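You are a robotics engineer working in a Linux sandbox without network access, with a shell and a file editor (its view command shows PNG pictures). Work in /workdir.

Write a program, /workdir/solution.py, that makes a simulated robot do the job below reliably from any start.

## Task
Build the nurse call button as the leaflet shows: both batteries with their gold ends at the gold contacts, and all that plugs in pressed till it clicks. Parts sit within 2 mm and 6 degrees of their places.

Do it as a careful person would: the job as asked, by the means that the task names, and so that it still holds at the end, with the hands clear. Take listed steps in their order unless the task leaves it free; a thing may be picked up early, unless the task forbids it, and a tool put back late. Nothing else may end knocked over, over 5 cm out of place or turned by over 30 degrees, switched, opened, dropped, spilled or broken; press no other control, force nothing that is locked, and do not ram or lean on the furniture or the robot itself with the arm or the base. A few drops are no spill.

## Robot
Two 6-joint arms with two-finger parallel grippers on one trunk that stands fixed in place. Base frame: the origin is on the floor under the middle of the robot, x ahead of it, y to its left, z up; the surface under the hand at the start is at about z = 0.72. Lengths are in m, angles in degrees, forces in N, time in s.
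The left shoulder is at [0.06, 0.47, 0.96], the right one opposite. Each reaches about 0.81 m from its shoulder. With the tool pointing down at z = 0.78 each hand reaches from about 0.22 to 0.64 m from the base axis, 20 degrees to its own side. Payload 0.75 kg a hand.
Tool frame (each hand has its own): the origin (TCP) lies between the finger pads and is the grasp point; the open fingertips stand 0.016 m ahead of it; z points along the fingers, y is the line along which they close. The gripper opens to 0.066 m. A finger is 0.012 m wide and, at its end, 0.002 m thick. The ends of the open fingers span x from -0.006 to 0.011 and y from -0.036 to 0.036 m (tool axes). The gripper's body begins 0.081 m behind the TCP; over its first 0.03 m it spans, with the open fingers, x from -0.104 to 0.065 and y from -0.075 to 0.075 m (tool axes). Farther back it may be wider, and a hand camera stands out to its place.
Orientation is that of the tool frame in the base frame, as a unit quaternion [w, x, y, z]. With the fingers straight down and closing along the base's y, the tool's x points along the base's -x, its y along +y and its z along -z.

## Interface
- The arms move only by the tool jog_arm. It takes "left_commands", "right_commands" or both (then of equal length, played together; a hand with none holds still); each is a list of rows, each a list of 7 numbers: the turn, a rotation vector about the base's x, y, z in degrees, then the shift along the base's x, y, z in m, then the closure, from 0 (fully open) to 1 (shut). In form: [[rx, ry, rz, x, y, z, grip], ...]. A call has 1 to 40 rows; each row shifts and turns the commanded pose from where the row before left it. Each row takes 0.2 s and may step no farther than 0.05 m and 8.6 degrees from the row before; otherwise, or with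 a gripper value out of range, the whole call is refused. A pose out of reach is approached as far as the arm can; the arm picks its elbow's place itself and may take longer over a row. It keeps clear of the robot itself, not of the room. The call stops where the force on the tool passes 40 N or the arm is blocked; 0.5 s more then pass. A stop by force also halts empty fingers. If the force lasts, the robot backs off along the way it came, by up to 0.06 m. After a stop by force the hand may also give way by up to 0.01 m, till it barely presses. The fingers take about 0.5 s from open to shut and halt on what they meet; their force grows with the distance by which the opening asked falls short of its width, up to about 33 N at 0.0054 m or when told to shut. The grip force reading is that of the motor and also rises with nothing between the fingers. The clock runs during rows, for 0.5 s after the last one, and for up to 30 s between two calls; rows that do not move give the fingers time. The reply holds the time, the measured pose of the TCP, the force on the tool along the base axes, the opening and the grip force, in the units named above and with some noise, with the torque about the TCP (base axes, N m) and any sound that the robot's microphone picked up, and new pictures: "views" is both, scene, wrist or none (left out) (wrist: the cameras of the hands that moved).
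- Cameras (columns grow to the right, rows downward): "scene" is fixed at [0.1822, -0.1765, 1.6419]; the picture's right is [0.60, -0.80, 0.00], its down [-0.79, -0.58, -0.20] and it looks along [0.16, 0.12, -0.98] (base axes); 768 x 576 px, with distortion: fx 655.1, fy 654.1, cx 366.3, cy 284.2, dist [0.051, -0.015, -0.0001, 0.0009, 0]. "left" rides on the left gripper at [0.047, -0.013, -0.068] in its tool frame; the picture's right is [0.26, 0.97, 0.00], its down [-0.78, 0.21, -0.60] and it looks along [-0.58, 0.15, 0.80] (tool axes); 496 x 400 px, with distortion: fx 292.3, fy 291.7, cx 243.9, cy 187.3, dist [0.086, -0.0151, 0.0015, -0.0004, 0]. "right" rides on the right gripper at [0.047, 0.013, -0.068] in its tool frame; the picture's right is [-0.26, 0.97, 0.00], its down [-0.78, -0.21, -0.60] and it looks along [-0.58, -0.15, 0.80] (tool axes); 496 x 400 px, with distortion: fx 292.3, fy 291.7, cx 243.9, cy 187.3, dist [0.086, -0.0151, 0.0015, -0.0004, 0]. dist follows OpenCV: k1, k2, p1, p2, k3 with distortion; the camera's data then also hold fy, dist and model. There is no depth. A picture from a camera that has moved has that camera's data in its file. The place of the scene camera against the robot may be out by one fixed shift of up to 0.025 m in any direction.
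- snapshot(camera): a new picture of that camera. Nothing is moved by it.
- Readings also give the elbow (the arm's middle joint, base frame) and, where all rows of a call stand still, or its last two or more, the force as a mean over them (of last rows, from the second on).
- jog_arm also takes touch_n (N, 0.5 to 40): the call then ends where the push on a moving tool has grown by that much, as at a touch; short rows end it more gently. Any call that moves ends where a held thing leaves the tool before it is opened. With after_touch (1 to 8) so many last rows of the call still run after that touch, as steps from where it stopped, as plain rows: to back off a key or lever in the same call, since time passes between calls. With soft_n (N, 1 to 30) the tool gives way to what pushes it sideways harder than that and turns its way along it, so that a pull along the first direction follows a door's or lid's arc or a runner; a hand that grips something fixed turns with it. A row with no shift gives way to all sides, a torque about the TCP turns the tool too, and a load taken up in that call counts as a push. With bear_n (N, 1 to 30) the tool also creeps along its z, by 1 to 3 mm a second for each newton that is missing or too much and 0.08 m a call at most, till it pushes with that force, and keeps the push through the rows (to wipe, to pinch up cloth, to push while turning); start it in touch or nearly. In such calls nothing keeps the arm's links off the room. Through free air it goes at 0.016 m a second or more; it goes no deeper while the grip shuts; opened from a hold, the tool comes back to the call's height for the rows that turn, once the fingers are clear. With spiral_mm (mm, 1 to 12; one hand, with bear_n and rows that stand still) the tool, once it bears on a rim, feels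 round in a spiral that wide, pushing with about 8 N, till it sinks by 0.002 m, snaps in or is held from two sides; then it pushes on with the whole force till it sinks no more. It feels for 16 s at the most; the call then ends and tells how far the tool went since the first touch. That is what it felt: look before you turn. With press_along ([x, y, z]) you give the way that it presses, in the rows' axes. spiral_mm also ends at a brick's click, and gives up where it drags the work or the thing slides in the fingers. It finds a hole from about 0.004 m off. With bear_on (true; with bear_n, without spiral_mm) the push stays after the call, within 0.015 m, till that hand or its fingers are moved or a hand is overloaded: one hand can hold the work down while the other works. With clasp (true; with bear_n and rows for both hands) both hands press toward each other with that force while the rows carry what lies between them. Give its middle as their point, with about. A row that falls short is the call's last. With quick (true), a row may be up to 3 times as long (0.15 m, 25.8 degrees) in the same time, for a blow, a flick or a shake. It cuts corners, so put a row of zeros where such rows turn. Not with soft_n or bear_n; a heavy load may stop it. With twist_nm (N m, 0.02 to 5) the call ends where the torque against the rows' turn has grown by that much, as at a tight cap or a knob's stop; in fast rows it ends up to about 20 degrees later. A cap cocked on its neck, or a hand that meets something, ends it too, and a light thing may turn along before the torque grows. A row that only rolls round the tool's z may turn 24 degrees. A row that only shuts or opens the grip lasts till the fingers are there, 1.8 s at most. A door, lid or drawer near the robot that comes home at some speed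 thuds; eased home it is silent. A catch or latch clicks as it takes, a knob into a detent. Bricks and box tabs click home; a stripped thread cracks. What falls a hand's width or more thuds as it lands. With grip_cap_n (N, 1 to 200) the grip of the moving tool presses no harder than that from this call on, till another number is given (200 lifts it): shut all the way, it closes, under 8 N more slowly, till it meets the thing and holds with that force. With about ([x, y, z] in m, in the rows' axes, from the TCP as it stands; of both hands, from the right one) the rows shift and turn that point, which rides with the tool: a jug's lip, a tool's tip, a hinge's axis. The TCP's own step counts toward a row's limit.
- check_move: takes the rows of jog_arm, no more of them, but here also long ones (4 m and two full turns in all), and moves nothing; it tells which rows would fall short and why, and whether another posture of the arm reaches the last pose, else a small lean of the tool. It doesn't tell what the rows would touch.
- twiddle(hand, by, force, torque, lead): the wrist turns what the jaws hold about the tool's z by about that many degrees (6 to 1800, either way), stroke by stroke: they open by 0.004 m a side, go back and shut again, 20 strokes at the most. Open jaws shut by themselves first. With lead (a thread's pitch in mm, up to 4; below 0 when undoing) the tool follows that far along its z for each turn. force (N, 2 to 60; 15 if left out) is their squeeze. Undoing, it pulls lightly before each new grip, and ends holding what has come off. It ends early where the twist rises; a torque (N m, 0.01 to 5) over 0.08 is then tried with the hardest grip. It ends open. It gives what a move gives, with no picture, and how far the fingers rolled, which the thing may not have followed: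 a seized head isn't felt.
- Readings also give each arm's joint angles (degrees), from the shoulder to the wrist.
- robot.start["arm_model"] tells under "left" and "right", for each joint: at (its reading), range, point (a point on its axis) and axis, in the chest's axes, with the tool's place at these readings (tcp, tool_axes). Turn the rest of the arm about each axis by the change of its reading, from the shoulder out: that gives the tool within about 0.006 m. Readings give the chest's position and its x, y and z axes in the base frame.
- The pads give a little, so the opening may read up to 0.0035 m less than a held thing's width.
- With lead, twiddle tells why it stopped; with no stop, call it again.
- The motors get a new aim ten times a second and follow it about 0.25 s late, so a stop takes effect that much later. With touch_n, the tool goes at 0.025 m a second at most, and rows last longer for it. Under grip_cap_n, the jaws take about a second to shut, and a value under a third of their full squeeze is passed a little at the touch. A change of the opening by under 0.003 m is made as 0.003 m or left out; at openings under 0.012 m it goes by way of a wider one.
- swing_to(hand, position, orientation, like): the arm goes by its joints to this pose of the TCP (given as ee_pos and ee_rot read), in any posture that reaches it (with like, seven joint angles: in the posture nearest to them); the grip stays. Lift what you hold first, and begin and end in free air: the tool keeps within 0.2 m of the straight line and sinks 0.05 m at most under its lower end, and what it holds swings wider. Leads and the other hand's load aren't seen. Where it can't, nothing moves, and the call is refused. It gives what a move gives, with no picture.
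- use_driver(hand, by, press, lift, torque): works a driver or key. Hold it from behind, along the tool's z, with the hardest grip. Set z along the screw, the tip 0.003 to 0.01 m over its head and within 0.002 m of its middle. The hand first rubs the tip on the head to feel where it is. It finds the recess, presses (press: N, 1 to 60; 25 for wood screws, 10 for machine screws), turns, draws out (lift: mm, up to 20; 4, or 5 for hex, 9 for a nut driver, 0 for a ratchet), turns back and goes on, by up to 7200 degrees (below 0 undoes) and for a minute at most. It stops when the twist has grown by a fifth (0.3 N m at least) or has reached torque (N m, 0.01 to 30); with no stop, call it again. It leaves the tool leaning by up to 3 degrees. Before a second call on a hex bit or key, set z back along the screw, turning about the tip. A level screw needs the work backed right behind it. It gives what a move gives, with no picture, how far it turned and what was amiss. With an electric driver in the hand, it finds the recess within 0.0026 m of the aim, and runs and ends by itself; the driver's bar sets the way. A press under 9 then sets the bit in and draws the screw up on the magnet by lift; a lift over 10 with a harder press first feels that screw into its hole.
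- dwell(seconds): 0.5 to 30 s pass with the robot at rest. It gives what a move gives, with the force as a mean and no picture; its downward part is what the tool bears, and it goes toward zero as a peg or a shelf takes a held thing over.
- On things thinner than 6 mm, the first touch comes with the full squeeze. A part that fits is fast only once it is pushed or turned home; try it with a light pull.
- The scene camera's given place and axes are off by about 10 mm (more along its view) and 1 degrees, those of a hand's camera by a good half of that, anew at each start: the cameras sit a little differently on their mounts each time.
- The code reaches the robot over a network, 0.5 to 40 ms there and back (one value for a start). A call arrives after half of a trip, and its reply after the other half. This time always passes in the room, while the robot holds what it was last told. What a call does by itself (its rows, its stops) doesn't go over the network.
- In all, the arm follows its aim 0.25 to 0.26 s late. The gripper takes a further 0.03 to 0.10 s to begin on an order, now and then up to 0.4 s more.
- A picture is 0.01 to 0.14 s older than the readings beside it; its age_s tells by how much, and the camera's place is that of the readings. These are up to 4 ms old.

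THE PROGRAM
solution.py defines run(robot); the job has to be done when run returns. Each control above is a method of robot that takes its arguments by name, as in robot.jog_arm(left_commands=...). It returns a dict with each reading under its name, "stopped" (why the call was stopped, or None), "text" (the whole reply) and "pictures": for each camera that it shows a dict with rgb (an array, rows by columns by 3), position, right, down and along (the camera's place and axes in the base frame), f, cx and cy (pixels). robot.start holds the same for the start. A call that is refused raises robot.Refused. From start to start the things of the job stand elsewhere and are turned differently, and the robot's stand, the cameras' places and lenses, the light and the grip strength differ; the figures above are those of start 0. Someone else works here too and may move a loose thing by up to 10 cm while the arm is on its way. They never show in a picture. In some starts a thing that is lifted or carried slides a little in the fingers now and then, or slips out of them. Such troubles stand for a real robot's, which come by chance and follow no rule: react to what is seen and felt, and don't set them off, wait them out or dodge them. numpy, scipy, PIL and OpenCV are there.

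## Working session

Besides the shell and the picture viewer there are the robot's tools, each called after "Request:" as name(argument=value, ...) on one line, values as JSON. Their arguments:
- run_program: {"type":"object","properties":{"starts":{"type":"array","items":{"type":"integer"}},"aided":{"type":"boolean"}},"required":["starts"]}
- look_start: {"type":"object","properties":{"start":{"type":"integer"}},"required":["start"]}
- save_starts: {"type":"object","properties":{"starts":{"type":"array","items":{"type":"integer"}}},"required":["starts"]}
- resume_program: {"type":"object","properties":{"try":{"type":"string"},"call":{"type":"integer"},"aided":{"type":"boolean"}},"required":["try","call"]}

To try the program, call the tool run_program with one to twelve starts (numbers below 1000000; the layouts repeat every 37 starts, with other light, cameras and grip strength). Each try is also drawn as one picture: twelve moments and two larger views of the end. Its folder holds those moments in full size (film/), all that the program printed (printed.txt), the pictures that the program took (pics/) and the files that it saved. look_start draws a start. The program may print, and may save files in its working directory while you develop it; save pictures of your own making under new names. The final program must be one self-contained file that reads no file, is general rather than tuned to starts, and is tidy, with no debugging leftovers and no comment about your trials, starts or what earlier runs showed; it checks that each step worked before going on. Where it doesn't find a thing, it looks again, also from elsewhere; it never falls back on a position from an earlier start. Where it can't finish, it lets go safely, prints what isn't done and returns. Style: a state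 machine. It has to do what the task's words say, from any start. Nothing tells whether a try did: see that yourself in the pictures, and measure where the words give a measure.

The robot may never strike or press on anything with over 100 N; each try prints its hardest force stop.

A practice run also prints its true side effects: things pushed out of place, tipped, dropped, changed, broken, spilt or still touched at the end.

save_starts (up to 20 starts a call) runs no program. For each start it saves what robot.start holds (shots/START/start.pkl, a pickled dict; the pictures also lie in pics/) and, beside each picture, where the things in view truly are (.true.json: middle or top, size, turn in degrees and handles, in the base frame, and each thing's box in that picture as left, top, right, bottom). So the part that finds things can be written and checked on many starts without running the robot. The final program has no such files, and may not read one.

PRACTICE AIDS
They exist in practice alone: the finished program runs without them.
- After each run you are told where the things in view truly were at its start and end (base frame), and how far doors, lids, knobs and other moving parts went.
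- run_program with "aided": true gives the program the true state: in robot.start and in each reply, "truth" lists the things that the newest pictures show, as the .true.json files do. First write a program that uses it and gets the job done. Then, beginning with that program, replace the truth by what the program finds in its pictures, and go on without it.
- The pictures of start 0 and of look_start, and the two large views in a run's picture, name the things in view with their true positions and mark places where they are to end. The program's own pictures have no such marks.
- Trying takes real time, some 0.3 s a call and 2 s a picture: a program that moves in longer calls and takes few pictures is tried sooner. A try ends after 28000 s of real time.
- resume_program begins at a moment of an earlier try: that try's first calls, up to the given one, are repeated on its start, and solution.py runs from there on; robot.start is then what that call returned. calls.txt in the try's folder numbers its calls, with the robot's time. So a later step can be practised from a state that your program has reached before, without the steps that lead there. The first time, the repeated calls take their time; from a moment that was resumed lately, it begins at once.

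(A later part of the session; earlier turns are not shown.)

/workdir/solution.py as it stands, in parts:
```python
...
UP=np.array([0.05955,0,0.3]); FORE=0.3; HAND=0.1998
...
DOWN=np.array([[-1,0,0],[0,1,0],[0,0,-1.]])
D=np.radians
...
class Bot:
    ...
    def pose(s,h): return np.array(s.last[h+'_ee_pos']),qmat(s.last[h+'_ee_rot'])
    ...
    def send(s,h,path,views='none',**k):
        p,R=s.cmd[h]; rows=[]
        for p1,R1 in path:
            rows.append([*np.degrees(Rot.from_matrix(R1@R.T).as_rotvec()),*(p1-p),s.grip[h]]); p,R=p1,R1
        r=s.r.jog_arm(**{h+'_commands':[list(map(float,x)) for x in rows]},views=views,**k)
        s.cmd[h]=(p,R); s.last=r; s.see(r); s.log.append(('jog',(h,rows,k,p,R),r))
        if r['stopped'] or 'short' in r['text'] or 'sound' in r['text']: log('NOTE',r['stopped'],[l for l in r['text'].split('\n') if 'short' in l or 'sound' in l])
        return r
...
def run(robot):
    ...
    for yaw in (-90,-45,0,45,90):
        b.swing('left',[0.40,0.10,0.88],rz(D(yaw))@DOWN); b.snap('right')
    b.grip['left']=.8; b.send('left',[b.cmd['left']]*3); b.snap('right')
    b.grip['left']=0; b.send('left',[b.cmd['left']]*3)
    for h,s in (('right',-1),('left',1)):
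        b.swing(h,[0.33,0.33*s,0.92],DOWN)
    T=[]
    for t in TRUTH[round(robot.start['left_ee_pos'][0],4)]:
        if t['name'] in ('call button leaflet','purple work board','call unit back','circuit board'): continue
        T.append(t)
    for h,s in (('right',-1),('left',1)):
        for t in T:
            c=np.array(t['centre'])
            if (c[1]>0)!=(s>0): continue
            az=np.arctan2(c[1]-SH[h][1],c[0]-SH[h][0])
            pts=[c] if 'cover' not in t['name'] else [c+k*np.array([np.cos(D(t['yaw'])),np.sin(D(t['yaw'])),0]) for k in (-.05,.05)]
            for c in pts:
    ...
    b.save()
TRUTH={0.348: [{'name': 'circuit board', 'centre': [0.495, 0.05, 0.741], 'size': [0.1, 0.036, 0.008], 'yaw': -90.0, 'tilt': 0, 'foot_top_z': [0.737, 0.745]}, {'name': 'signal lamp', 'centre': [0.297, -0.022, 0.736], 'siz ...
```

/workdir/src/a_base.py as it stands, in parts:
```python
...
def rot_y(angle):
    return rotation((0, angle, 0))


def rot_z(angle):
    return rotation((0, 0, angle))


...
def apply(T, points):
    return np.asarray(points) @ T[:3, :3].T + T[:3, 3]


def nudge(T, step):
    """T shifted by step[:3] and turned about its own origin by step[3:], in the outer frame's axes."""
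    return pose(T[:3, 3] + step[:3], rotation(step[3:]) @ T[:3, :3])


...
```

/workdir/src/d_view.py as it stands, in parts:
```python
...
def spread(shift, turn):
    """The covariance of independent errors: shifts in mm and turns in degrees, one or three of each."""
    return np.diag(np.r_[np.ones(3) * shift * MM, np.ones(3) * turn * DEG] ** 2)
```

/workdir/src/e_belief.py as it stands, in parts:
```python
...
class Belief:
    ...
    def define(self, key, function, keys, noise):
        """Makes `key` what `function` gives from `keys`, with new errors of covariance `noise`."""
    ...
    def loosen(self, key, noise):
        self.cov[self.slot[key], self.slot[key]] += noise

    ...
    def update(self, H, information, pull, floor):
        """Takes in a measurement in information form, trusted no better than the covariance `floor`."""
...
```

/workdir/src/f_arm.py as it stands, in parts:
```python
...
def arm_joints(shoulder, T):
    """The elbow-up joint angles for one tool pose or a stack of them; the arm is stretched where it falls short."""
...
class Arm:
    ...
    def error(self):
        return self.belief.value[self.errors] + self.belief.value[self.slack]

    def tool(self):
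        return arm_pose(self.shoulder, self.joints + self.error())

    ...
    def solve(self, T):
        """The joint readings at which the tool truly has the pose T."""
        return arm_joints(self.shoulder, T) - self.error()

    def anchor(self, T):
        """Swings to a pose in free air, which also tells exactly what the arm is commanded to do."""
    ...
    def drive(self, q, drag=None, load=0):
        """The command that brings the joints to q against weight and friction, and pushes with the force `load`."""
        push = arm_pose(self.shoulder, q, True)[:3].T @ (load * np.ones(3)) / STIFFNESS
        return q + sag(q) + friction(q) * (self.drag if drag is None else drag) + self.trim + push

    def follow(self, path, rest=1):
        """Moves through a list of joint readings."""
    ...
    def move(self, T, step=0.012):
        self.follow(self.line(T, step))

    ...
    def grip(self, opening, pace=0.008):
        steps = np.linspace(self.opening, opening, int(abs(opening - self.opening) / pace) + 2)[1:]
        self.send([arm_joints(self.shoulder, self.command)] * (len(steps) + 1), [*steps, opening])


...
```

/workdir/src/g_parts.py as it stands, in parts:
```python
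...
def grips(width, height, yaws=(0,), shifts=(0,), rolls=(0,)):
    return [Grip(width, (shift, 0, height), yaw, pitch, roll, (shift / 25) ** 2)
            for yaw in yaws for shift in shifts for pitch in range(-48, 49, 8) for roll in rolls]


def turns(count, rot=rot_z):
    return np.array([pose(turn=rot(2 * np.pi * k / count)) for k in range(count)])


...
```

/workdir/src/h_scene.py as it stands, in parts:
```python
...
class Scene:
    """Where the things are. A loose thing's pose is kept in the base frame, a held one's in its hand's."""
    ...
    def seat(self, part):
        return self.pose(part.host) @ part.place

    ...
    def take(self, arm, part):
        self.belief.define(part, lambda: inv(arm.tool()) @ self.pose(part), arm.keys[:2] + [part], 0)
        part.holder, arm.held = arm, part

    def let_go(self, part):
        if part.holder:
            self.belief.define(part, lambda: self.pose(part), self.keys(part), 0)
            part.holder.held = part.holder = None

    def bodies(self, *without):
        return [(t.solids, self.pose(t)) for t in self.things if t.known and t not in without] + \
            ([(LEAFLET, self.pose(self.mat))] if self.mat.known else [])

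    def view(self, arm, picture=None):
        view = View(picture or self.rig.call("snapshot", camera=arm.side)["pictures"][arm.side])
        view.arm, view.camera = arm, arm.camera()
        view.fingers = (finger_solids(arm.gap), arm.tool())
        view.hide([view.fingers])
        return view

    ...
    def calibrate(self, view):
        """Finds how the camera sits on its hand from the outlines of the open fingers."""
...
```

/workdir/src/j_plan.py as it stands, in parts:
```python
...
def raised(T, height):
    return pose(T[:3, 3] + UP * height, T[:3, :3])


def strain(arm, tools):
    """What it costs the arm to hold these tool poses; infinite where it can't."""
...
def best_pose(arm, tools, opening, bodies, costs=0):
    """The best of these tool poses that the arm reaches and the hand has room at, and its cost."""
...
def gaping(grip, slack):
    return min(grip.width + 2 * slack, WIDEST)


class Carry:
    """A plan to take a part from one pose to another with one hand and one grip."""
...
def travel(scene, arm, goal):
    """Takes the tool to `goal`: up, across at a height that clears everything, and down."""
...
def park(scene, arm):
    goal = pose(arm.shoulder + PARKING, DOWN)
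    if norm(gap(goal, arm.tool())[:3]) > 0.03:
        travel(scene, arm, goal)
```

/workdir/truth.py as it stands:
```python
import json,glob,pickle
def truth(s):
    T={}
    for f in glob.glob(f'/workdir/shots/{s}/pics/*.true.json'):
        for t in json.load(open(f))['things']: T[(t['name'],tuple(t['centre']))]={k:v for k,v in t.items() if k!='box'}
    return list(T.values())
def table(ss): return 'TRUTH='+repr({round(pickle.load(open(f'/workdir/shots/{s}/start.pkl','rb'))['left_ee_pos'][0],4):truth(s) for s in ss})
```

```bash
cd /workdir; cat > devlog.py <<'E'

# ======== development only
import pickle,time,traceback
np.set_printoptions(precision=1,suppress=True,linewidth=200)
LOG=open('log.txt','w'); SHOTS=[]; STATE={'calls':0,'clock':0,'truth':{},'t0':time.time()}
def log(*a): print('%4.0f'%STATE['clock'],*a,file=LOG,flush=True)
def g6(A,B):
    g=gap(A,B); return f'{g[:3]/MM} {g[3:]/DEG}'
_call=Rig.call
def call(self,control,**k):
    n=len(self.heard); r=_call(self,control,**k); STATE['calls']+=1; STATE['clock']=r.get('clock',STATE['clock'])
    if r.get('stopped') or len(self.heard)>n or 'out of reach' in r.get('text',''): log('   #%d'%STATE['calls'],r.get('stopped'),self.heard[n:],[l for l in r['text'].split('\n') if 'out of reach' in l])
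    for t in r.get('truth') or []: STATE['truth'][t['name']]=t
    return r
Rig.call=call
_view=Scene.view
def view(self,arm,picture=None):
    v=_view(self,arm,picture); v.n=len(SHOTS); SHOTS.append(dict(call=STATE['calls'] if picture is None else 0,side=arm.side,gap=arm.gap,joints=arm.joints,camera=v.camera,tool=arm.tool(),fits=[],poses={i:self.pose(t) for i,t in enumerate(self.things) if t.known})); return v
Scene.view=view
_track=Scene.track
def track(self,view,thing,*a,**k):
    T=self.pose(thing); f=_track(self,view,thing,*a,**k); s=SHOTS[view.n]
    s.update(camera=view.camera,tool=view.arm.tool(),poses={i:self.pose(t) for i,t in enumerate(self.things) if t.known}); s['fits'].append((self.things.index(thing),f.good,f.support))
    if f.expected: log('   v%d %s'%(view.n,thing.name),'ok' if f.good else 'BAD','%d/%d s%.1f'%(f.found,f.expected,f.surprise),g6(f.frame,T))
    return f
Scene.track=track
def finish():
    pickle.dump(SHOTS,open('shots.pkl','wb')); log('calls',STATE['calls'],'real %.0f'%(time.time()-STATE['t0']),'cpu %.0f'%time.process_time())
E
cat > exp1.py <<'E'
NAMES={'circuit board':'circuit board','round buzzer':'buzzer','signal lamp':'lamp','radio module':'radio','push switch':'switch','battery cell':'battery','call unit cover':'cover','lamp lens':'lens','round call key':'key'}
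def observe(sc,arm,*wanted,tries=8):
    v=sc.view(arm); res={}
    for t in [sc.mat,sc.back,sc.parts[0]]:
        if t not in wanted and not t.holder: sc.track(v,t)
    return [sc.track(v,t,tries) for t in wanted]
def settle(arm,goal,tol,tag):
    e0=apply(goal,FINGERTIP)-apply(arm.tool(),FINGERTIP); c=STATE['calls']; arm.settle(goal,FINGERTIP,tol); log(' settle',tag,e0/MM,'->',(apply(goal,FINGERTIP)-apply(arm.tool(),FINGERTIP))/MM,gap(goal,arm.tool())[3:]/DEG,STATE['calls']-c)
def one(sc,part):
    rig=sc.rig; B=sc.belief
    plan=Carry(rig.arms,part,sc.pose(part),sc.seat(part),sc.bodies(part))
    if plan.cost==np.inf: log('no plan',part.name); return
    arm=plan.arm; log('==',part.name,arm.side,'cost %.1f'%plan.cost,'tool z',plan.hold[:3,2],'w',plan.grip.width)
    for a in rig.arms:
        if a is not arm: park(sc,a)
    goal=lambda: sc.pose(part)@plan.hold
    top=apply(sc.pose(part),part.points)[:,2].max()-apply(goal(),FINGERTIP)[2]
    arm.opening=WIDEST; travel(sc,arm,raised(goal(),top+.04)); B.loosen(part,spread((2,2,0),(0,0,2)))
    if not observe(sc,arm,part,tries=12)[0].good: return
    arm.opening=gaping(plan.grip,5*MM); arm.move(raised(goal(),top+.007)); observe(sc,arm,part)
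    settle(arm,raised(goal(),top+.004),.7*MM,'above'); arm.move(goal(),.004); settle(arm,goal(),.5*MM,'grasp')
    T0=arm.tool(); arm.grip(plan.grip.width-.007,.003); log(' closed',arm.gap,g6(arm.tool(),T0))
    sc.take(arm,part); H=B.value[part]; point=apply(plan.hold,FINGERTIP); H=nudge(H,np.r_[0,-apply(H,point)[1],0,0,0,0]); B.define(part,lambda:H0,[],0) if False else None
    B.value[part]=H; B.loosen(part,spread(.5,1.5)); observe(sc,arm,part)
    arm.move(raised(arm.tool(),.03),.006); B.loosen(part,spread(.3,1)); observe(sc,arm,part); log(' in hand',g6(B.value[part],inv(plan.hold)),arm.gap)
    tools=sc.seat(part)@part.alike@inv(B.value[part]); best,_=best_pose(arm,tools,gaping(plan.grip,2*MM),sc.bodies(part))
    if best is None: best=tools[np.argmin(strain(arm,tools))]; log('no best')
    S=inv(sc.seat(part))@best@B.value[part]
    at=lambda h: raised(sc.seat(part)@S,h)@inv(B.value[part])
    high=.03 if part.name=='cover' else part.entry+.014
    travel(sc,arm,at(high+.015)); B.loosen(part,spread(.3,1)); observe(sc,arm,part.host,part)
    settle(arm,at(high),1*MM,'high'); arm.move(at(part.entry+.004),.005); observe(sc,arm,part.host,part); log(' in hand',g6(B.value[part],inv(plan.hold)),arm.gap)
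    settle(arm,at(part.entry+.0015),.3*MM,'entry'); n=len(rig.heard); f0=arm.force
    def rep(tag): log('  ',tag,g6(sc.pose(part),sc.seat(part)@S),'F',arm.force-f0,arm.gap)
    for h in np.linspace(part.entry,0,4): arm.follow([arm.solve(at(h))],2); rep('h%.1f'%(h/MM))
    q=arm.solve(at(0))
    for F in (3,6,10,14,18,22,26,30):
        arm.send([arm.drive(q,load=-F*UP)]*3); rep('F%d'%F)
        if len(rig.heard)>n: break
    arm.send([arm.drive(arm.joints,0)]*2); rep('relaxed')
    arm.grip(gaping(plan.grip,2.5*MM),.003); sc.let_go(part); arm.move(raised(arm.tool(),.03),.005); arm.grip(WIDEST,.03)
    sc.put(part,sc.seat(part),spread((1,1,3),2),part.host); observe(sc,arm,part.host,part); log(' result',g6(sc.pose(part),sc.seat(part)),[(t['centre'],t['yaw'],t['tilt']) for k,t in STATE['truth'].items() if NAMES.get(k)==part.name])
    if len(rig.heard)>n: return
    cand=np.array([sc.seat(part)@pose((0,0,part.points[:,2].max()))@S@g.tool for S in turns(24) for g in grips(0,0)])
    T,_=best_pose(arm,cand,0,sc.bodies(part,part.host),np.tile([g.cost for g in grips(0,0)],24)); up=max(gap(sc.pose(part),sc.seat(part))[2],0)
    arm.opening=0; travel(sc,arm,raised(T,up+.01)); settle(arm,raised(T,up+.003),.6*MM,'press'); f0=arm.force; arm.move(T,.002); q=arm.solve(T)
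    for F in (3,6,10,14,18,22,26,30):
        arm.send([arm.drive(q,load=-F*UP)]*3); log('   tip F%d'%F,g6(arm.tool(),T),'F',arm.force-f0)
        if len(rig.heard)>n: break
    arm.send([arm.drive(arm.joints,0)]*2); arm.move(raised(arm.tool(),.03),.005); arm.grip(WIDEST,.03)
    sc.put(part,sc.seat(part),spread((1,1,3),2),part.host); observe(sc,arm,part.host,part); log(' result',g6(sc.pose(part),sc.seat(part)))
def run(robot):
    try:
        rig=Rig(robot); sc=Scene(rig); T=TRUTH[round(robot.start['left_ee_pos'][0],4)]; b=[t for t in T if 'back' in t['name']][0]
        U=pose((*b['centre'][:2],.729),rot_z(b['yaw']*DEG)); rig.belief.define(sc.mat,lambda:U,[],spread(3,(.1,.1,1))); sc.mat.known=True; sc.put(sc.back,U,spread((.7,.7,.1),(.1,.1,.5)))
        for t in T:
            if t['name'] in NAMES:
                p=[p for p in sc.parts if p.name==NAMES[t['name']] and not p.known][0]; sc.put(p,pose(t['centre'],rot_z(t['yaw']*DEG))@pose(-p.centre),spread((1,1,.3),(.5,.5,1)))
        for arm in rig.arms:
            v=sc.view(arm,robot.start['pictures'][arm.side]); f=sc.calibrate(v); log('fingers',f.good,f.found,f.expected); sc.track(v,sc.mat,12)
            arm.anchor(pose(arm.shoulder+PARKING,DOWN))
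        for arm in rig.arms:
            s=arm.outward
            for p,yaw in (((U[0,3]-.14,U[1,3]+s*.2,.95),0),((U[0,3]-.08,U[1,3]+s*.12,.87),-s*60),((U[0,3]-.10,U[1,3]+s*.06,.84),-s*20)):
                travel(sc,arm,pose(p,rot_z(yaw*DEG)@rot_y(-.15)@DOWN)); v=sc.view(arm); f=sc.calibrate(v); log('fingers',f.good,f.found,f.expected)
                for t in (sc.mat,sc.back,sc.parts[0]): sc.track(v,t,10)
            log(arm.side,arm.error()/DEG); park(sc,arm)
        for part in sc.parts:
            try: one(sc,part)
            except Trouble as e:
                log('TROUBLE',e)
                for arm in rig.arms:
                    if arm.held: arm.grip(arm.gap+.006); sc.let_go(arm.held); arm.move(raised(arm.tool(),.04))
    except Exception: log(traceback.format_exc())
    finish()
E
cat src/[a-y]_*.py devlog.py exp1.py > solution.py; python3 -c "
from truth import *
print(table([13,31,4,8]))" >> solution.py; python3 -c "import solution"; rm -f log.txt
```

```text
(no output)
```

Request:
run_program(starts=[13,31,8], aided=true)

```text
start 13: the program ran to its end; ended at 884 s after 705 calls; force stops 0; side effects: none; picture: runs/008_start13/film.png
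truly, at the start (base frame, m): circuit board middle [0.445, 0.2, 0.741], turned -90.0 degrees; signal lamp middle [0.282, 0.145, 0.736], turned -162.0 degrees; round buzzer middle [0.305, 0.177, 0.735], turned 97.0 degrees; push switch middle [0.345, 0.111, 0.736], turned 25.0 degrees; radio module middle [0.239, 0.13, 0.735], turned -170.0 degrees; battery cell middle [0.279, -0.169, 0.736], turned 41.0 degrees; battery cell middle [0.339, -0.121, 0.736], turned -77.0 degrees; call unit cover middle [0.29, 0.015, 0.742], turned -90.0 degrees; round call key middle [0.361, -0.185, 0.737], turned -23.0 degrees; lamp lens middle [0.356, -0.235, 0.737], turned -112.0 degrees; call unit back middle [0.41, 0.015, 0.739], turned -90.0 degrees; purple work board middle [0.36, 0.015, 0.728], turned -90.0 degrees; call button leaflet middle [0.595, 0.015, 0.853], turned -90.0 degrees
truly, at the end (base frame, m): circuit board middle [0.409, 0.043, 0.743], turned -90.0 degrees; signal lamp middle [0.409, 0.078, 0.748], turned 157.0 degrees; push switch middle [0.409, 0.026, 0.748], turned 1.0 degrees; radio module middle [0.239, 0.13, 0.735], turned -170.0 degrees; call unit cover middle [0.409, 0.014, 0.748], turned -90.0 degrees; round call key middle [0.409, 0.026, 0.764], turned 118.0 degrees; lamp lens middle [0.409, 0.078, 0.764], turned 57.0 degrees; call unit back middle [0.409, 0.014, 0.739], turned -90.0 degrees; purple work board middle [0.36, 0.014, 0.728], turned -90.0 degrees; call button leaflet middle [0.595, 0.015, 0.853], turned -90.0 degrees

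start 31: the program ran to its end; ended at 807 s after 665 calls; force stops 1, the hardest at 40 N; side effects: none; picture: runs/008_start31/film.png
truly, at the start (base frame, m): circuit board middle [0.395, 0.15, 0.741], turned -90.0 degrees; signal lamp middle [0.222, 0.211, 0.736], turned 91.0 degrees; round buzzer middle [0.304, -0.017, 0.735], turned 33.0 degrees; push switch middle [0.338, 0.107, 0.736], turned 140.0 degrees; radio module middle [0.285, 0.229, 0.735], turned -118.0 degrees; battery cell middle [0.198, -0.187, 0.736], turned -9.0 degrees; battery cell middle [0.348, -0.238, 0.736], turned -31.0 degrees; call unit cover middle [0.24, -0.035, 0.742], turned -90.0 degrees; round call key middle [0.284, -0.189, 0.737], turned 67.0 degrees; lamp lens middle [0.291, -0.272, 0.737], turned 35.0 degrees; call unit back middle [0.36, -0.035, 0.739], turned -90.0 degrees; purple work board middle [0.31, -0.035, 0.728], turned -90.0 degrees; call button leaflet middle [0.545, -0.035, 0.853], turned -90.0 degrees
truly, at the end (base frame, m): circuit board middle [0.359, -0.009, 0.743], turned -90.0 degrees; signal lamp middle [0.294, 0.149, 0.736], turned 94.0 degrees; round buzzer middle [0.359, 0.002, 0.747], turned 48.0 degrees; push switch middle [0.359, -0.026, 0.748], turned -180.0 degrees; radio module middle [0.357, -0.088, 0.743], turned -90.0 degrees; battery cell middle [0.198, -0.187, 0.736], turned -9.0 degrees; battery cell middle [0.348, -0.239, 0.736], turned -31.0 degrees; call unit cover middle [0.354, -0.03, 0.752], turned -89.0 degrees; round call key middle [0.283, -0.191, 0.737], turned 67.0 degrees; lamp lens middle [0.29, -0.274, 0.737], turned 35.0 degrees; call unit back middle [0.359, -0.037, 0.739], turned -90.0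 degrees; purple work board middle [0.31, -0.037, 0.728], turned -90.0 degrees; call button leaflet middle [0.545, -0.035, 0.853], turned -90.0 degrees

start 8: the program ran to its end; ended at 857 s after 659 calls; force stops 0; side effects: none; picture: runs/008_start8/film.png
truly, at the start (base frame, m): circuit board middle [0.545, 0.2, 0.741], turned -90.0 degrees; signal lamp middle [0.346, 0.261, 0.736], turned 170.0 degrees; round buzzer middle [0.423, 0.123, 0.735], turned 85.0 degrees; push switch middle [0.493, 0.135, 0.736], turned -107.0 degrees; radio module middle [0.591, 0.256, 0.735], turned -176.0 degrees; battery cell middle [0.396, -0.239, 0.736], turned 77.0 degrees; battery cell middle [0.507, -0.131, 0.736], turned 96.0 degrees; call unit cover middle [0.362, 0.081, 0.742], turned -85.0 degrees; round call key middle [0.36, -0.114, 0.737], turned -132.0 degrees; lamp lens middle [0.336, -0.065, 0.737], turned -84.0 degrees; purple work board middle [0.46, 0.015, 0.728], turned -90.0 degrees; call unit back middle [0.51, 0.015, 0.739], turned -90.0 degrees; call button leaflet middle [0.701, -0.005, 0.853], turned -90.0 degrees
truly, at the end (base frame, m): battery cell middle [0.502, -0.106, 0.736], turned 66.0 degrees; call unit cover middle [0.509, 0.015, 0.748], turned -90.0 degrees; round call key middle [0.509, 0.027, 0.764], turned -88.0 degrees; lamp lens middle [0.509, 0.079, 0.764], turned -92.0 degrees; call unit back middle [0.509, 0.015, 0.739], turned -90.0 degrees; purple work board middle [0.459, 0.016, 0.728], turned -90.0 degrees; call button leaflet middle [0.701, -0.005, 0.853], turned -90.0 degrees
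```

```bash
cd /workdir; grep -v "work board ok\| back ok" runs/008_start13/log.txt | cut -c1-150 | sed -n 1,135p
```

```text
   0 fingers True 168 169
   2 fingers True 151 153
   9 fingers True 169 169
   9    v2 circuit board ok 134/151 s1.0 [ 0.8  0.5 -0.3] [ 0.2  0.2 -0.5]
  12 fingers True 161 169
  12    v3 circuit board ok 142/143 s1.1 [-0.4  0.3 -0.1] [-0.2  0.4  0. ]
  15 fingers True 138 169
  15    v4 circuit board ok 23/24 s0.8 [ 0.3 -0.2 -0.2] [ 0.1  0.  -0. ]
  15 left [ 0.4 -0.2  0.1 -2.2 -0.6  0.1]
  25 fingers True 151 153
  29 fingers True 142 153
  29    v6 circuit board ok 76/102 s1.1 [-0.5  0.1  0. ] [-0.2 -0.1  0. ]
  32 fingers True 152 153
  32 right [-0.5 -0.2  0.6  0.7 -0.1 -5.3]
  37 == circuit board left cost 0.0 tool z [ 0. -0. -1.] w 0.036000000000000004
  42    v8 circuit board ok 265/271 s2.5 [-0.6 -0.5 -1.2] [ 0.2 -0.1  0.4]
  44    v9 circuit board ok 307/331 s1.4 [ 0.  -0.1 -0.4] [ 0.1 -0.1  0.1]
  49  settle above [-0.3 -1.2 -3.8] -> [-0.2  0.2 -0.4] [ 0.   0.  -0.2] 5
  55  settle grasp [-0.7  0.1  2.2] -> [ 0.3 -0.3 -0.3] [ 0.3  0.4 -0.1] 5
  57  closed 0.0348 [-0.6 -0.4  0.3] [-0.   0.2  0.2]
  57    v10 circuit board ok 284/321 s1.2 [ 0.3 -0.6 -0.1] [-0.  -0.4  0.4]
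  59    v11 circuit board ok 284/322 s0.2 [ 0.  -0.1 -0. ] [-0.   0.2 -0. ]
  59  in hand [-0.7  0.1  0.4] [ 0.1  0.2 -0.2] 0.0348
  63    v12 circuit board ok 286/321 s0.2 [-0.  0.  0.] [ 0.1 -0.2  0. ]
  66  settle high [  1.5   1.9 -16.5] -> [0.5 0.2 0.4] [-0.2 -0.   0. ] 3
  67    v13 circuit board ok 292/321 s0.1 [ 0. -0. -0.] [-0. -0. -0.]
  67  in hand [-0.7  0.1  0.4] [-0.1  0.3 -0.2] 0.0348
  73  settle entry [ 0.7  0.  -1.5] -> [-0.2  0.6  0.8] [ 0.1  0.  -0.1] 6
  75    h7.0 [ 1.3 -0.1  8.8] [-0.2 -0.1  0.1] F [-1.7  1.2  2.2] 0.0348
  76    h4.7 [1.8 0.7 6.8] [-0.1 -0.2  0.1] F [-12.9  16.1  12.4] 0.0348
  77    h2.3 [2.  0.5 6.8] [-0.1 -0.2 -0.1] F [-15.6  19.6  14.8] 0.0348
  78    h0.0 [ 2.5 -0.9  6.7] [-0.5 -0.3 -0.1] F [-8.1 11.  15.6] 0.0348
  79    F3 [ 2.6 -1.   6.6] [-0.5 -0.3 -0.1] F [-9.6 12.9 17.6] 0.0348
  80    F6 [ 2.7 -1.1  6.6] [-0.5 -0.4 -0.1] F [-5.8  8.7 19.9] 0.0348
  82    F10 [ 2.7 -1.1  5.7] [-0.6 -0.4 -0.1] F [-6.9 10.2 21.8] 0.0348
  83    F14 [ 2.4 -1.2  4.9] [-0.6 -0.4  0.1] F [-5.   7.6 24.5] 0.0348
  84    F18 [ 1.4 -0.7  1.6] [-0.6  0.1  0.3] F [-9.5 12.9 26.4] 0.0342
  85    F22 [-0.4  0.8 -2.9] [-0.2  0.5  0.3] F [-4.2  6.6 28.5] 0.0338
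  87    F26 [-0.4  0.9 -3. ] [-0.3  0.4  0.3] F [-1.1  2.7 32.8] 0.0338
  88    F30 [-0.6  1.  -2.9] [-0.3  0.4  0.3] F [-5.6  9.  35.2] 0.0338
  89    relaxed [ 0.1 -1.2 -0.8] [-0.4  0.5  0.4] F [-10.4  12.3   6.3] 0.0338
  94    v14 circuit board ok 271/276 s1.3 [ 0.4 -1.3 -0.3] [-0.1  0.1  0. ]
  94  result [ 0.4 -1.2 -0.2] [-0.1  0.1  0. ] [([0.411, 0.044, 0.743], -90.0, 0)]
 104  settle press [ 0.3 -0.8 -5.3] -> [-0.2 -1.  -0.1] [-0.   0.2  0.1] 6
 106    tip F3 [-1.1  0.8 -3.8] [0.1 0.2 0. ] F [-1.2  1.7  1. ]
 108    tip F6 [-1.6  1.2 -5.3] [0.2 0.5 0.1] F [-3.1  4.2  2.8]
 109    tip F10 [-1.5  1.2 -5.4] [0.2 0.5 0.1] F [-3.1  4.1  6.8]
 110    tip F14 [-1.5  1.2 -5.5] [0.2 0.5 0.1] F [ 3.6 -3.5 10.8]
 111    tip F18 [-1.4  1.2 -5.5] [0.2 0.5 0.1] F [ 1.8 -0.8 14.6]
 112    tip F22 [-1.5  1.3 -5.6] [0.1 0.6 0.3] F [ 1.9 -1.  17.6]
 113    tip F26 [-1.5  1.3 -5.7] [0.  0.9 0.5] F [ 6.2 -6.2 20.1]
 115    tip F30 [-1.4  1.3 -5.7] [-0.3  1.1  0.7] F [ 8.  -8.1 26.2]
 119    v15 circuit board ok 346/352 s0.9 [ 0.6 -0.6  0.1] [0.3 0.7 0.1]
 119  result [ 0.6 -0.6  0.1] [0.3 0.6 0.1]
 119 == buzzer left cost 0.0 tool z [ 0.  0. -1.] w 0.016
 124    v16 circuit board ok 145/175 s1.8 [0.2 0.2 0.5] [-0.2 -0.1 -0.1]
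 124    v16 buzzer ok 60/67 s1.2 [-0.5  1.3 -0.5] [-0.  -0.1 -0. ]
 126    v17 circuit board ok 92/127 s1.3 [-0.   0.2 -0.3] [-0.  -0.  -0.1]
 126    v17 buzzer ok 57/63 s3.9 [-0.1  0.5 -1.3] [ 0.  -0.1 -0.1]
 129  settle above [ 1.6 -3.5 -2.4] -> [0.  0.3 0.5] [0.1 0.1 0.1] 3
 134  settle grasp [0.2 0.3 0.8] -> [-0.2  0.2  0.4] [ 0.2  0.  -0.4] 4
 136  closed 0.0148 [0.3 0.6 0.2] [ 0.1 -0.   0.1]
 136    v18 circuit board ok 33/60 s1.3 [-0.1  0.  -0.3] [-0.1 -0.1 -0. ]
 136    v18 buzzer ok 35/35 s2.9 [-0.1  0.2 -1.1] [1.4 3.3 0. ]
 138    v19 circuit board ok 99/113 s1.0 [ 0.1 -0.1  0.2] [-0.1 -0.  -0. ]
 138    v19 buzzer ok 57/57 s0.9 [ 0.2  0.  -0.4] [ 0.7 -0.  -0.1]
 138  in hand [-0.   0.2  1.1] [1.3 3.7 0.6] 0.0148
 143    v20 circuit board ok 232/236 s1.5 [-0.   0.  -0.4] [ 0.1 -0.   0.1]
 143    v20 buzzer ok 53/56 s0.6 [ 0.   0.  -0.2] [0.2 0.4 0. ]
 147  settle high [ -0.6   0.6 -15.4] -> [0.6 0.6 0.6] [-0.1  0.   0. ] 4
 148    v21 work board BAD 8/8 s1.1 [-0.5  0.5 -0.3] [ 0.1  0.1 -0. ]
 148    v21 circuit board ok 171/174 s1.3 [-0.1  0.1 -0.3] [ 0.   0.2 -0. ]
 148    v21 buzzer ok 55/56 s0.5 [ 0.1 -0.  -0.1] [-0.2  0.1  0. ]
 148  in hand [-0.   0.2  1.3] [1.6 4.  0.5] 0.0148
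 154  settle entry [ 0.9 -1.1 -0.2] -> [ 0.9 -0.3  0.2] [-0.1 -0.3  0.1] 6
 155    h6.0 [-0.1 -1.   7.1] [-0.1 -0.2 -0. ] F [-0.4  0.9  1.5] 0.0148
 156    h4.0 [-1.9 -0.7  3.4] [-0.   0.1 -0. ] F [-2.6  2.4  5. ] 0.0148
 157    h2.0 [ 0.7 -0.   3.4] [-0.1 -0.4  0.1] F [-5.8  6.2  6.6] 0.0148
 158    h0.0 [ 0.9 -0.2  2.9] [ 0.  -0.   0.1] F [-11.   13.1   9.2] 0.0148
 159    F3 [ 1.  -0.5  2.1] [-0.1  0.   0.2] F [-7.7  9.6 12.5] 0.0148
 160    F6 [ 0.9 -0.2  0.3] [-0.   0.2  0.4] F [-9.  11.5 13.4] 0.0148
 162    F10 [ 0.8 -0.3 -2.7] [-0.2  0.6  0.7] F [-5.   6.8 14.7] 0.0148
 163    F14 [ 0.8 -0.3 -2.9] [-0.1  0.6  0.7] F [-2.1  3.  17.2] 0.0148
 164    F18 [ 0.9 -0.3 -3. ] [-0.2  0.7  0.7] F [-1.1  2.1 20.8] 0.0148
 165    F22 [ 0.8 -0.3 -3.1] [-0.4  0.9  1. ] F [-2.8  4.3 23.2] 0.0148
 166    F26 [ 1.  -0.4 -3.4] [-0.6  1.1  1.2] F [ 0.2  1.2 26.7] 0.0148
 167    F30 [ 0.   0.1 -6. ] [-0.7  1.5  1.6] F [-1.9  3.8 27.9] 0.015
 168    relaxed [-0.7  0.  -5.7] [-0.6  1.6  1.6] F [-6.3  6.6  2.4] 0.0148
 174    v22 circuit board ok 276/282 s2.1 [-0.1  0.5 -0. ] [0.2 0.1 0. ]
 174    v22 buzzer ok 62/69 s1.5 [-0.4  0.3 -1.6] [0.9 2.4 0. ]
 174  result [-0.4  0.3 -1.6] [0.9 2.4 0. ] [([0.411, 0.054, 0.747], 103.0, 0)]
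 180  settle press [-0.   2.4 -7. ] -> [ 0.5 -0.2  0.5] [-0.2 -0.1  0.1] 3
 182    tip F3 [-0.1 -0.7 -0.2] [-0.2 -0.1  0.1] F [ 5.2 -6.1 10.1]
 184    tip F6 [-0.1 -0.7 -0.3] [-0.3  0.   0.1] F [ 3.9 -4.5 12.3]
 185    tip F10 [-0.1 -0.6 -0.4] [-0.2  0.1  0.2] F [ 3.2 -3.1 15.6]
 186    tip F14 [ 0.  -0.6 -0.6] [-0.5  0.4  0.5] F [ 6.1 -6.1 20.3]
 187    tip F18 [ 0.1 -0.5 -0.6] [-0.5  0.4  0.5] F [ 2.1 -2.  23.3]
 188    tip F22 [ 0.1 -0.6 -0.8] [-0.5  0.4  0.6] F [ 7.9 -8.1 27.7]
 189    tip F26 [ 0.1 -0.5 -0.8] [-0.5  0.4  0.7] F [ 5.9 -5.7 30.7]
 190    tip F30 [ 0.2 -0.4 -0.8] [-0.8  0.6  0.9] F [ 8.3 -8.1 34.5]
 196    v23 circuit board ok 286/289 s3.7 [-0.6  0.5 -0.1] [ 0.2  0.1 -0.1]
 196    v23 buzzer ok 72/74 s1.2 [-0.8  0.5 -0.7] [0.6 1.5 0. ]
 196  result [-0.8  0.4 -0.7] [ 0.6  1.4 -0. ]
 196 == lamp left cost 0.0 tool z [ 0.  0. -1.] w 0.013000000000000001
 200    v24 circuit board ok 119/151 s0.8 [0.  0.2 0.1] [ 0.  -0.1 -0.1]
 200    v24 lamp ok 64/66 s1.0 [-1.   1.  -0.2] [-0.2 -0.3 -0. ]
 202    v25 circuit board ok 42/73 s1.1 [ 0.   0.3 -0.1] [-0.  -0.1  0. ]
 202    v25 lamp ok 88/91 s2.3 [-0.2  0.6 -0.3] [ 0.  0. -0.]
 205  settle above [ 1.5 -1.4  0.5] -> [ 0.1 -0.2  0.7] [-0.1 -0.1  0. ] 3
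 210  settle grasp [-0.4 -0.1  2.5] -> [-0.  -0.1  0.4] [ 0.1 -0.  -0. ] 4
 212  closed 0.012 [ 0.  -0.9  0. ] [-0.2 -0.  -0.2]
 212    v26 circuit board BAD 7/16 s1.4 [-0.1  0.1 -0.3] [-0. -0.  0.]
 212    v26 lamp ok 50/58 s1.3 [ 0.3 -0.3  0.1] [-0.5  1.5 -0. ]
 214    v27 work board BAD 9/9 s1.6 [-0.4  0.7 -1. ] [ 0.2  0.2 -0.1]
 214    v27 circuit board ok 71/92 s1.1 [-0.2 -0.2 -0.1] [-0.  -0.1 -0. ]
 214    v27 lamp ok 48/59 s0.9 [ 0.1 -0.1 -0.5] [ 0.5  0.1 -0. ]
 214  in hand [-0.1  0.1 -0.1] [ 1.2  1.  -0.1] 0.012
 218    v28 work board BAD 9/9 s0.6 [-0.4  0.3 -0.2] [ 0.1  0.1 -0.1]
 218    v28 circuit board ok 170/178 s2.8 [-0.5  0.3 -0.1] [-0.1  0.  -0.1]
 218    v28 lamp ok 46/58 s0.8 [-0.   0.   0.3] [-0.7  0.1 -0. ]
 222  settle high [ -3.7   1.  -15.1] -> [-0.1  0.2 -1. ] [ 0.1  0.1 -0.1] 4
 223    v29 circuit board ok 180/193 s2.0 [-0.4  0.   0. ] [-0.1 -0.  -0.1]
 223    v29 lamp ok 47/57 s0.5 [-0.   0.1  0.2] [-0.1  0.1 -0. ]
 223  in hand [ 0.   0.1 -0.6] [ 1.2  0.1 -0.1] 0.012
 229  settle entry [-1.9  2.9 -5.4] -> [-0.4 -0.1 -0.2] [ 0.1 -0.1  0.1] 6
 230    h6.0 [0.4 0.2 6.2] [-0.1  0.1  0.1] F [ 3.9 -3.5  2.4] 0.012
 232    h4.0 [ 0.6 -0.1  5.3] [-0.2  0.   0.1] F [ 5.7 -4.8  4. ] 0.012
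 233    h2.0 [ 0.6 -0.1  4.8] [-0.2  0.   0.1] F [ 4.  -2.5  6.8] 0.012
 234    h0.0 [ 0.8 -0.1  3.9] [-0.2 -0.   0.1] F [ 3.1 -2.3  8. ] 0.012
 235    F3 [1. 0. 3.] [-0.2 -0.   0.1] F [ 4.3 -3.  10.3] 0.012
 236    F6 [ 0.7 -0.1  0.1] [-0.1 -0.1  0.1] F [ 5.  -3.5  9.8] 0.012
 237    F10 [ 0.7 -0.1  0. ] [-0.1 -0.1  0.1] F [10.  -8.8 12.9] 0.012
 238    F14 [ 0.7  0.  -0.1] [-0.1 -0.1  0.1] F [ 4.9 -3.  17.4] 0.012
 240    F18 [ 0.8  0.  -0.2] [-0.1 -0.   0.2] F [ 9.1 -7.6 20.3] 0.012
 241    F22 [ 0.8  0.1 -0.5] [-0.1  0.2  0.2] F [ 4.2 -2.2 23.1] 0.012
```

```bash
cd /workdir; ls runs/008_start13; sed -n 62,70p runs/008_start13/calls.txt | cut -c1-400; grep -i -c "click\|sound\|heard" runs/008_start13/calls.txt; grep "==\|result\|#\|TROUBLE\|closed\|no \|calls" runs/008_start13/log.txt | cut -c1-170 | sed -n 9,80p
```

```text
calls.txt
film
film.png
log.txt
pics
printed.txt
shots.pkl
solution.py
62 91.2 s jog_arm
63 93.4 s jog_arm
64 94.5 s jog_arm
65 94.6 s snapshot
66 98.5 s jog_arm
67 99.5 s jog_arm
68 100.4 s jog_arm
69 101.4 s jog_arm
70 102.3 s jog_arm
0
 196 == lamp left cost 0.0 tool z [ 0.  0. -1.] w 0.013000000000000001
 212  closed 0.012 [ 0.  -0.9  0. ] [-0.2 -0.  -0.2]
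 250  result [-0.8  2.6  6.1] [-5.9  1.1  0.1] [([0.409, 0.079, 0.748], 154.0, 0)]
 276  result [-1.   1.   2.2] [ 4.4  0.7 -0.1]
 276 == radio left cost 1.1 tool z [ 0.  0. -1.] w 0.012
 282    #219 None [] ["left hand out of reach, approached as far as the arm can: row 2 (row 2: the arm would meet the robot's body; short by 0.008 m and 0.0 degrees)"]
 289    #227 None [] ["left hand out of reach, approached as far as the arm can: row 3 (row 3: the arm would meet the robot's body; short by 0.004 m and 0.0 degrees)"]
 297  closed 0.0046 [-0.3 -0.2 -0.1] [-0.2 -0.   0.1]
 339  result [-1.9  0.8 -1.1] [ 3.1  4.9 -0.6] [([0.239, 0.13, 0.735], -170.0, 0)]
 364  result [-3.5  2.5  6.6] [-4.9  2.6 -3.7]
 364 == switch left cost 0.2 tool z [ 0. -0. -1.] w 0.014
 383  closed 0.0127 [ 0.3 -0.9  0.3] [-0.3 -0.1  0.2]
 423  result [-0.8  1.5  1.7] [3.1 1.1 0.4] [([0.409, 0.028, 0.748], 0.0, 0)]
 448  result [-0.7  0.1 -0.6] [-1.7  1.   0.5]
 448 == battery right cost 0.2 tool z [ 0. -0. -1.] w 0.014
 470  closed 0.0127 [-1.1 -0.8 -0.1] [-0.3  0.5  0.6]
 509  result [-0.7  0.8 -1.9] [ 1.5 -0.  -0.1] [([0.34, -0.121, 0.736], -77.0, 9)]
 537  result [ 0.7  1.1 -2.9] [-1.   0.  -0.1]
 537 == battery right cost 0.0 tool z [ 0. -0. -1.] w 0.014
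 556  closed 0.0127 [ 0.4 -0.4  0.3] [ 0.1  0.1 -0.2]
 597  result [-0.2  0.6 -1.9] [-1.8  0.   0.2] [([0.397, -0.039, 0.745], -89.0, 9)]
 620  result [ 0.1  0.6 -2. ] [-1.4  0.   0.1]
 620 == cover left cost 0.0 tool z [ 0. -0. -1.] w 0.058
 648  closed 0.0575 [ 0.9 -0.6  0.1] [-0.2 -0.3  0. ]
 683  result [-0.  -0.8  0.1] [-0.1  0.2 -0. ] [([0.41, 0.015, 0.748], -90.0, 0)]
 710  result [ 0.1 -0.3 -0.1] [0.3 0.6 0.2]
 710 == lens right cost 2.6 tool z [ 0.3 -0.  -1. ] w 0.018000000000000002
 737  closed 0.0166 [-0.1 -0.9  0.4] [-0.1  0.2  0.4]
 777  result [-1.  -0.3 -4.1] [-1.7 -0.9  0. ] [([0.409, 0.078, 0.765], 49.0, 0)]
 799  result [-0.6  0.3 -4. ] [-1.7  0.4  0. ]
 799 == key right cost 0.8 tool z [-0.  -0.1 -1. ] w 0.036000000000000004
 821  closed 0.0345 [2.6 2.3 1.5] [ 0.4 -0.6 -0.1]
 857  result [-0.2  0.4  1.6] [0.1 0.5 0. ] [([0.409, 0.026, 0.764], 118.0, 0)]
 884  result [0.1 0.3 1.3] [0.1 0.1 0. ]
 884 calls 705 real 955 cpu 22
```

View /workdir/runs/008_start13/film.png

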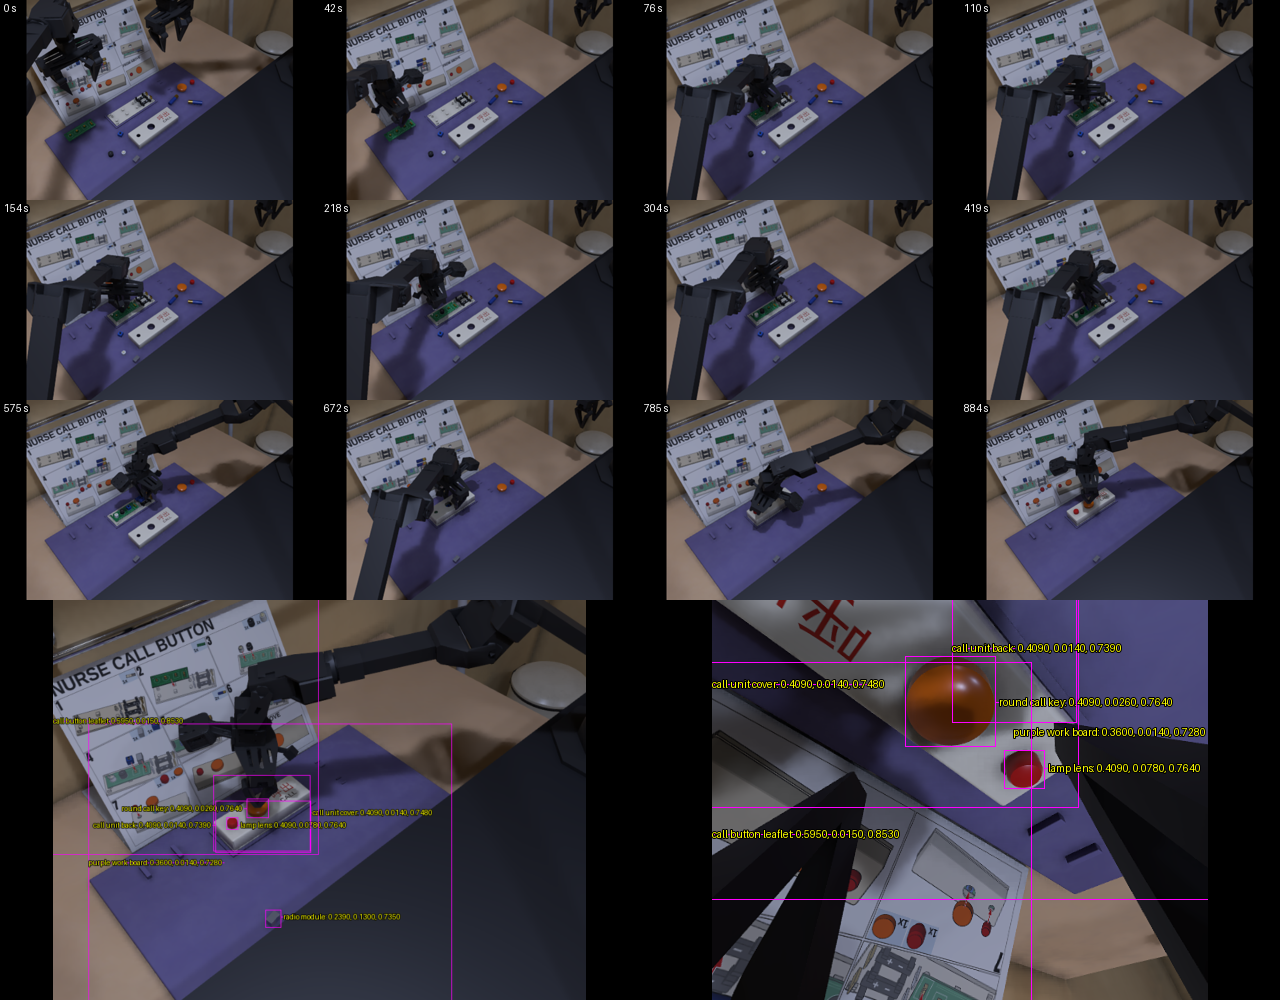

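```bash
cd /workdir; cat > exp2.py <<'E'
def rows_to(arm,poses):
    out=[];c=arm.command
    for T in poses: g=gap(T,c); out.append([*(g[3:]/DEG).tolist(),*g[:3].tolist(),0]); c=T
    return out
def run(robot):
    rig=Rig(robot); D=[]
    try:
        for arm in rig.arms: arm.anchor(pose(arm.shoulder+PARKING,DOWN))
        for arm in rig.arms:
            s=arm.outward
            for p,R in (((.40,.06*s,.83),DOWN),((.47,.05*s,.82),rot_z(-s*.7)@rot_y(-.45)@DOWN)):
                arm.anchor(pose(p,R)); q0=arm_joints(arm.shoulder,arm.command); arm.send([q0]*3)
                seq=[0,0]+list(np.arange(1,9))+list(np.arange(7,-9,-1))+list(np.arange(-7,1))+[0,0]
                for k in seq:
                    q=q0+k*np.array([.1,.2,.15,.1,.1,.1])*DEG; arm.send([q]); D.append((arm.side,q,arm.joints,arm.force,arm.reading,arm.command))
            arm.anchor(pose(arm.shoulder+PARKING,DOWN))
        arm=rig.arms[0]; first=True
        for yaw in (0,90,-90):
          for y in (0,.1,.2,.3):
            R=rot_z(yaw*DEG)@DOWN
            arm.anchor(pose((.36,y,.86),R))
            for z in (.745,.85):
                ps=[pose((.36,y,z),R)]+[pose((x,y,z),R) for x in np.arange(.33,.06,-.01)]
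                r=robot.check_move(left_commands=rows_to(arm,ps)); log(yaw,y,z,r['text'][:(900 if first else 260)].replace('\n',' | ')); 
                if first: log(list(r)); first=False
    except Exception: log(traceback.format_exc())
    pickle.dump(D,open('d.pkl','wb')); finish()
E
cat src/[a-y]_*.py devlog.py exp2.py > solution.py; python3 -c "import solution"; rm -f log.txt
```

```text
(no output)
```

Request:
run_program(starts=[13,31], aided=true)

```text
start 13: the program ran to its end; ended at 148 s after 192 calls; force stops 0; side effects: none; picture: runs/009_start13/film.png
truly, at the start (base frame, m): circuit board middle [0.445, 0.2, 0.741], turned -90.0 degrees; signal lamp middle [0.282, 0.145, 0.736], turned -162.0 degrees; round buzzer middle [0.305, 0.177, 0.735], turned 97.0 degrees; push switch middle [0.345, 0.111, 0.736], turned 25.0 degrees; radio module middle [0.239, 0.13, 0.735], turned -170.0 degrees; battery cell middle [0.279, -0.169, 0.736], turned 41.0 degrees; battery cell middle [0.339, -0.121, 0.736], turned -77.0 degrees; call unit cover middle [0.29, 0.015, 0.742], turned -90.0 degrees; round call key middle [0.361, -0.185, 0.737], turned -23.0 degrees; lamp lens middle [0.356, -0.235, 0.737], turned -112.0 degrees; call unit back middle [0.41, 0.015, 0.739], turned -90.0 degrees; purple work board middle [0.36, 0.015, 0.728], turned -90.0 degrees; call button leaflet middle [0.595, 0.015, 0.853], turned -90.0 degrees
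truly, at the end (base frame, m): circuit board middle [0.445, 0.2, 0.741], turned -90.0 degrees; signal lamp middle [0.282, 0.145, 0.736], turned -162.0 degrees; round buzzer middle [0.305, 0.177, 0.735], turned 97.0 degrees; push switch middle [0.345, 0.111, 0.736], turned 25.0 degrees; radio module middle [0.239, 0.13, 0.735], turned -170.0 degrees; battery cell middle [0.279, -0.169, 0.736], turned 41.0 degrees; battery cell middle [0.339, -0.121, 0.736], turned -77.0 degrees; call unit cover middle [0.29, 0.015, 0.742], turned -90.0 degrees; round call key middle [0.361, -0.185, 0.737], turned -23.0 degrees; lamp lens middle [0.356, -0.235, 0.737], turned -112.0 degrees; purple work board middle [0.36, 0.015, 0.728], turned -90.0 degrees; call unit back middle [0.41, 0.015, 0.739], turned -90.0 degrees; call button leaflet middle [0.595, 0.015, 0.853], turned -90.0 degrees

start 31: the program ran to its end; ended at 142 s after 192 calls; force stops 0; side effects: none; picture: runs/009_start31/film.png
truly, at the start (base frame, m): circuit board middle [0.395, 0.15, 0.741], turned -90.0 degrees; signal lamp middle [0.222, 0.211, 0.736], turned 91.0 degrees; round buzzer middle [0.304, -0.017, 0.735], turned 33.0 degrees; push switch middle [0.338, 0.107, 0.736], turned 140.0 degrees; radio module middle [0.285, 0.229, 0.735], turned -118.0 degrees; battery cell middle [0.198, -0.187, 0.736], turned -9.0 degrees; battery cell middle [0.348, -0.238, 0.736], turned -31.0 degrees; call unit cover middle [0.24, -0.035, 0.742], turned -90.0 degrees; round call key middle [0.284, -0.189, 0.737], turned 67.0 degrees; lamp lens middle [0.291, -0.272, 0.737], turned 35.0 degrees; call unit back middle [0.36, -0.035, 0.739], turned -90.0 degrees; purple work board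 middle [0.31, -0.035, 0.728], turned -90.0 degrees; call button leaflet middle [0.545, -0.035, 0.853], turned -90.0 degrees
truly, at the end (base frame, m): circuit board middle [0.395, 0.15, 0.741], turned -90.0 degrees; signal lamp middle [0.222, 0.211, 0.736], turned 91.0 degrees; round buzzer middle [0.304, -0.017, 0.735], turned 33.0 degrees; push switch middle [0.338, 0.107, 0.736], turned 140.0 degrees; radio module middle [0.285, 0.229, 0.735], turned -118.0 degrees; battery cell middle [0.198, -0.187, 0.736], turned -9.0 degrees; battery cell middle [0.348, -0.238, 0.736], turned -31.0 degrees; call unit cover middle [0.24, -0.035, 0.742], turned -90.0 degrees; round call key middle [0.284, -0.189, 0.737], turned 67.0 degrees; lamp lens middle [0.291, -0.272, 0.737], turned 35.0 degrees; call unit back middle [0.36, -0.035, 0.739], turned -90.0 degrees; purple work board middle [0.31, -0.035, 0.728], turned -90.0 degrees; call button leaflet middle [0.554, -0.039, 0.853], turned -90.0 degrees
```

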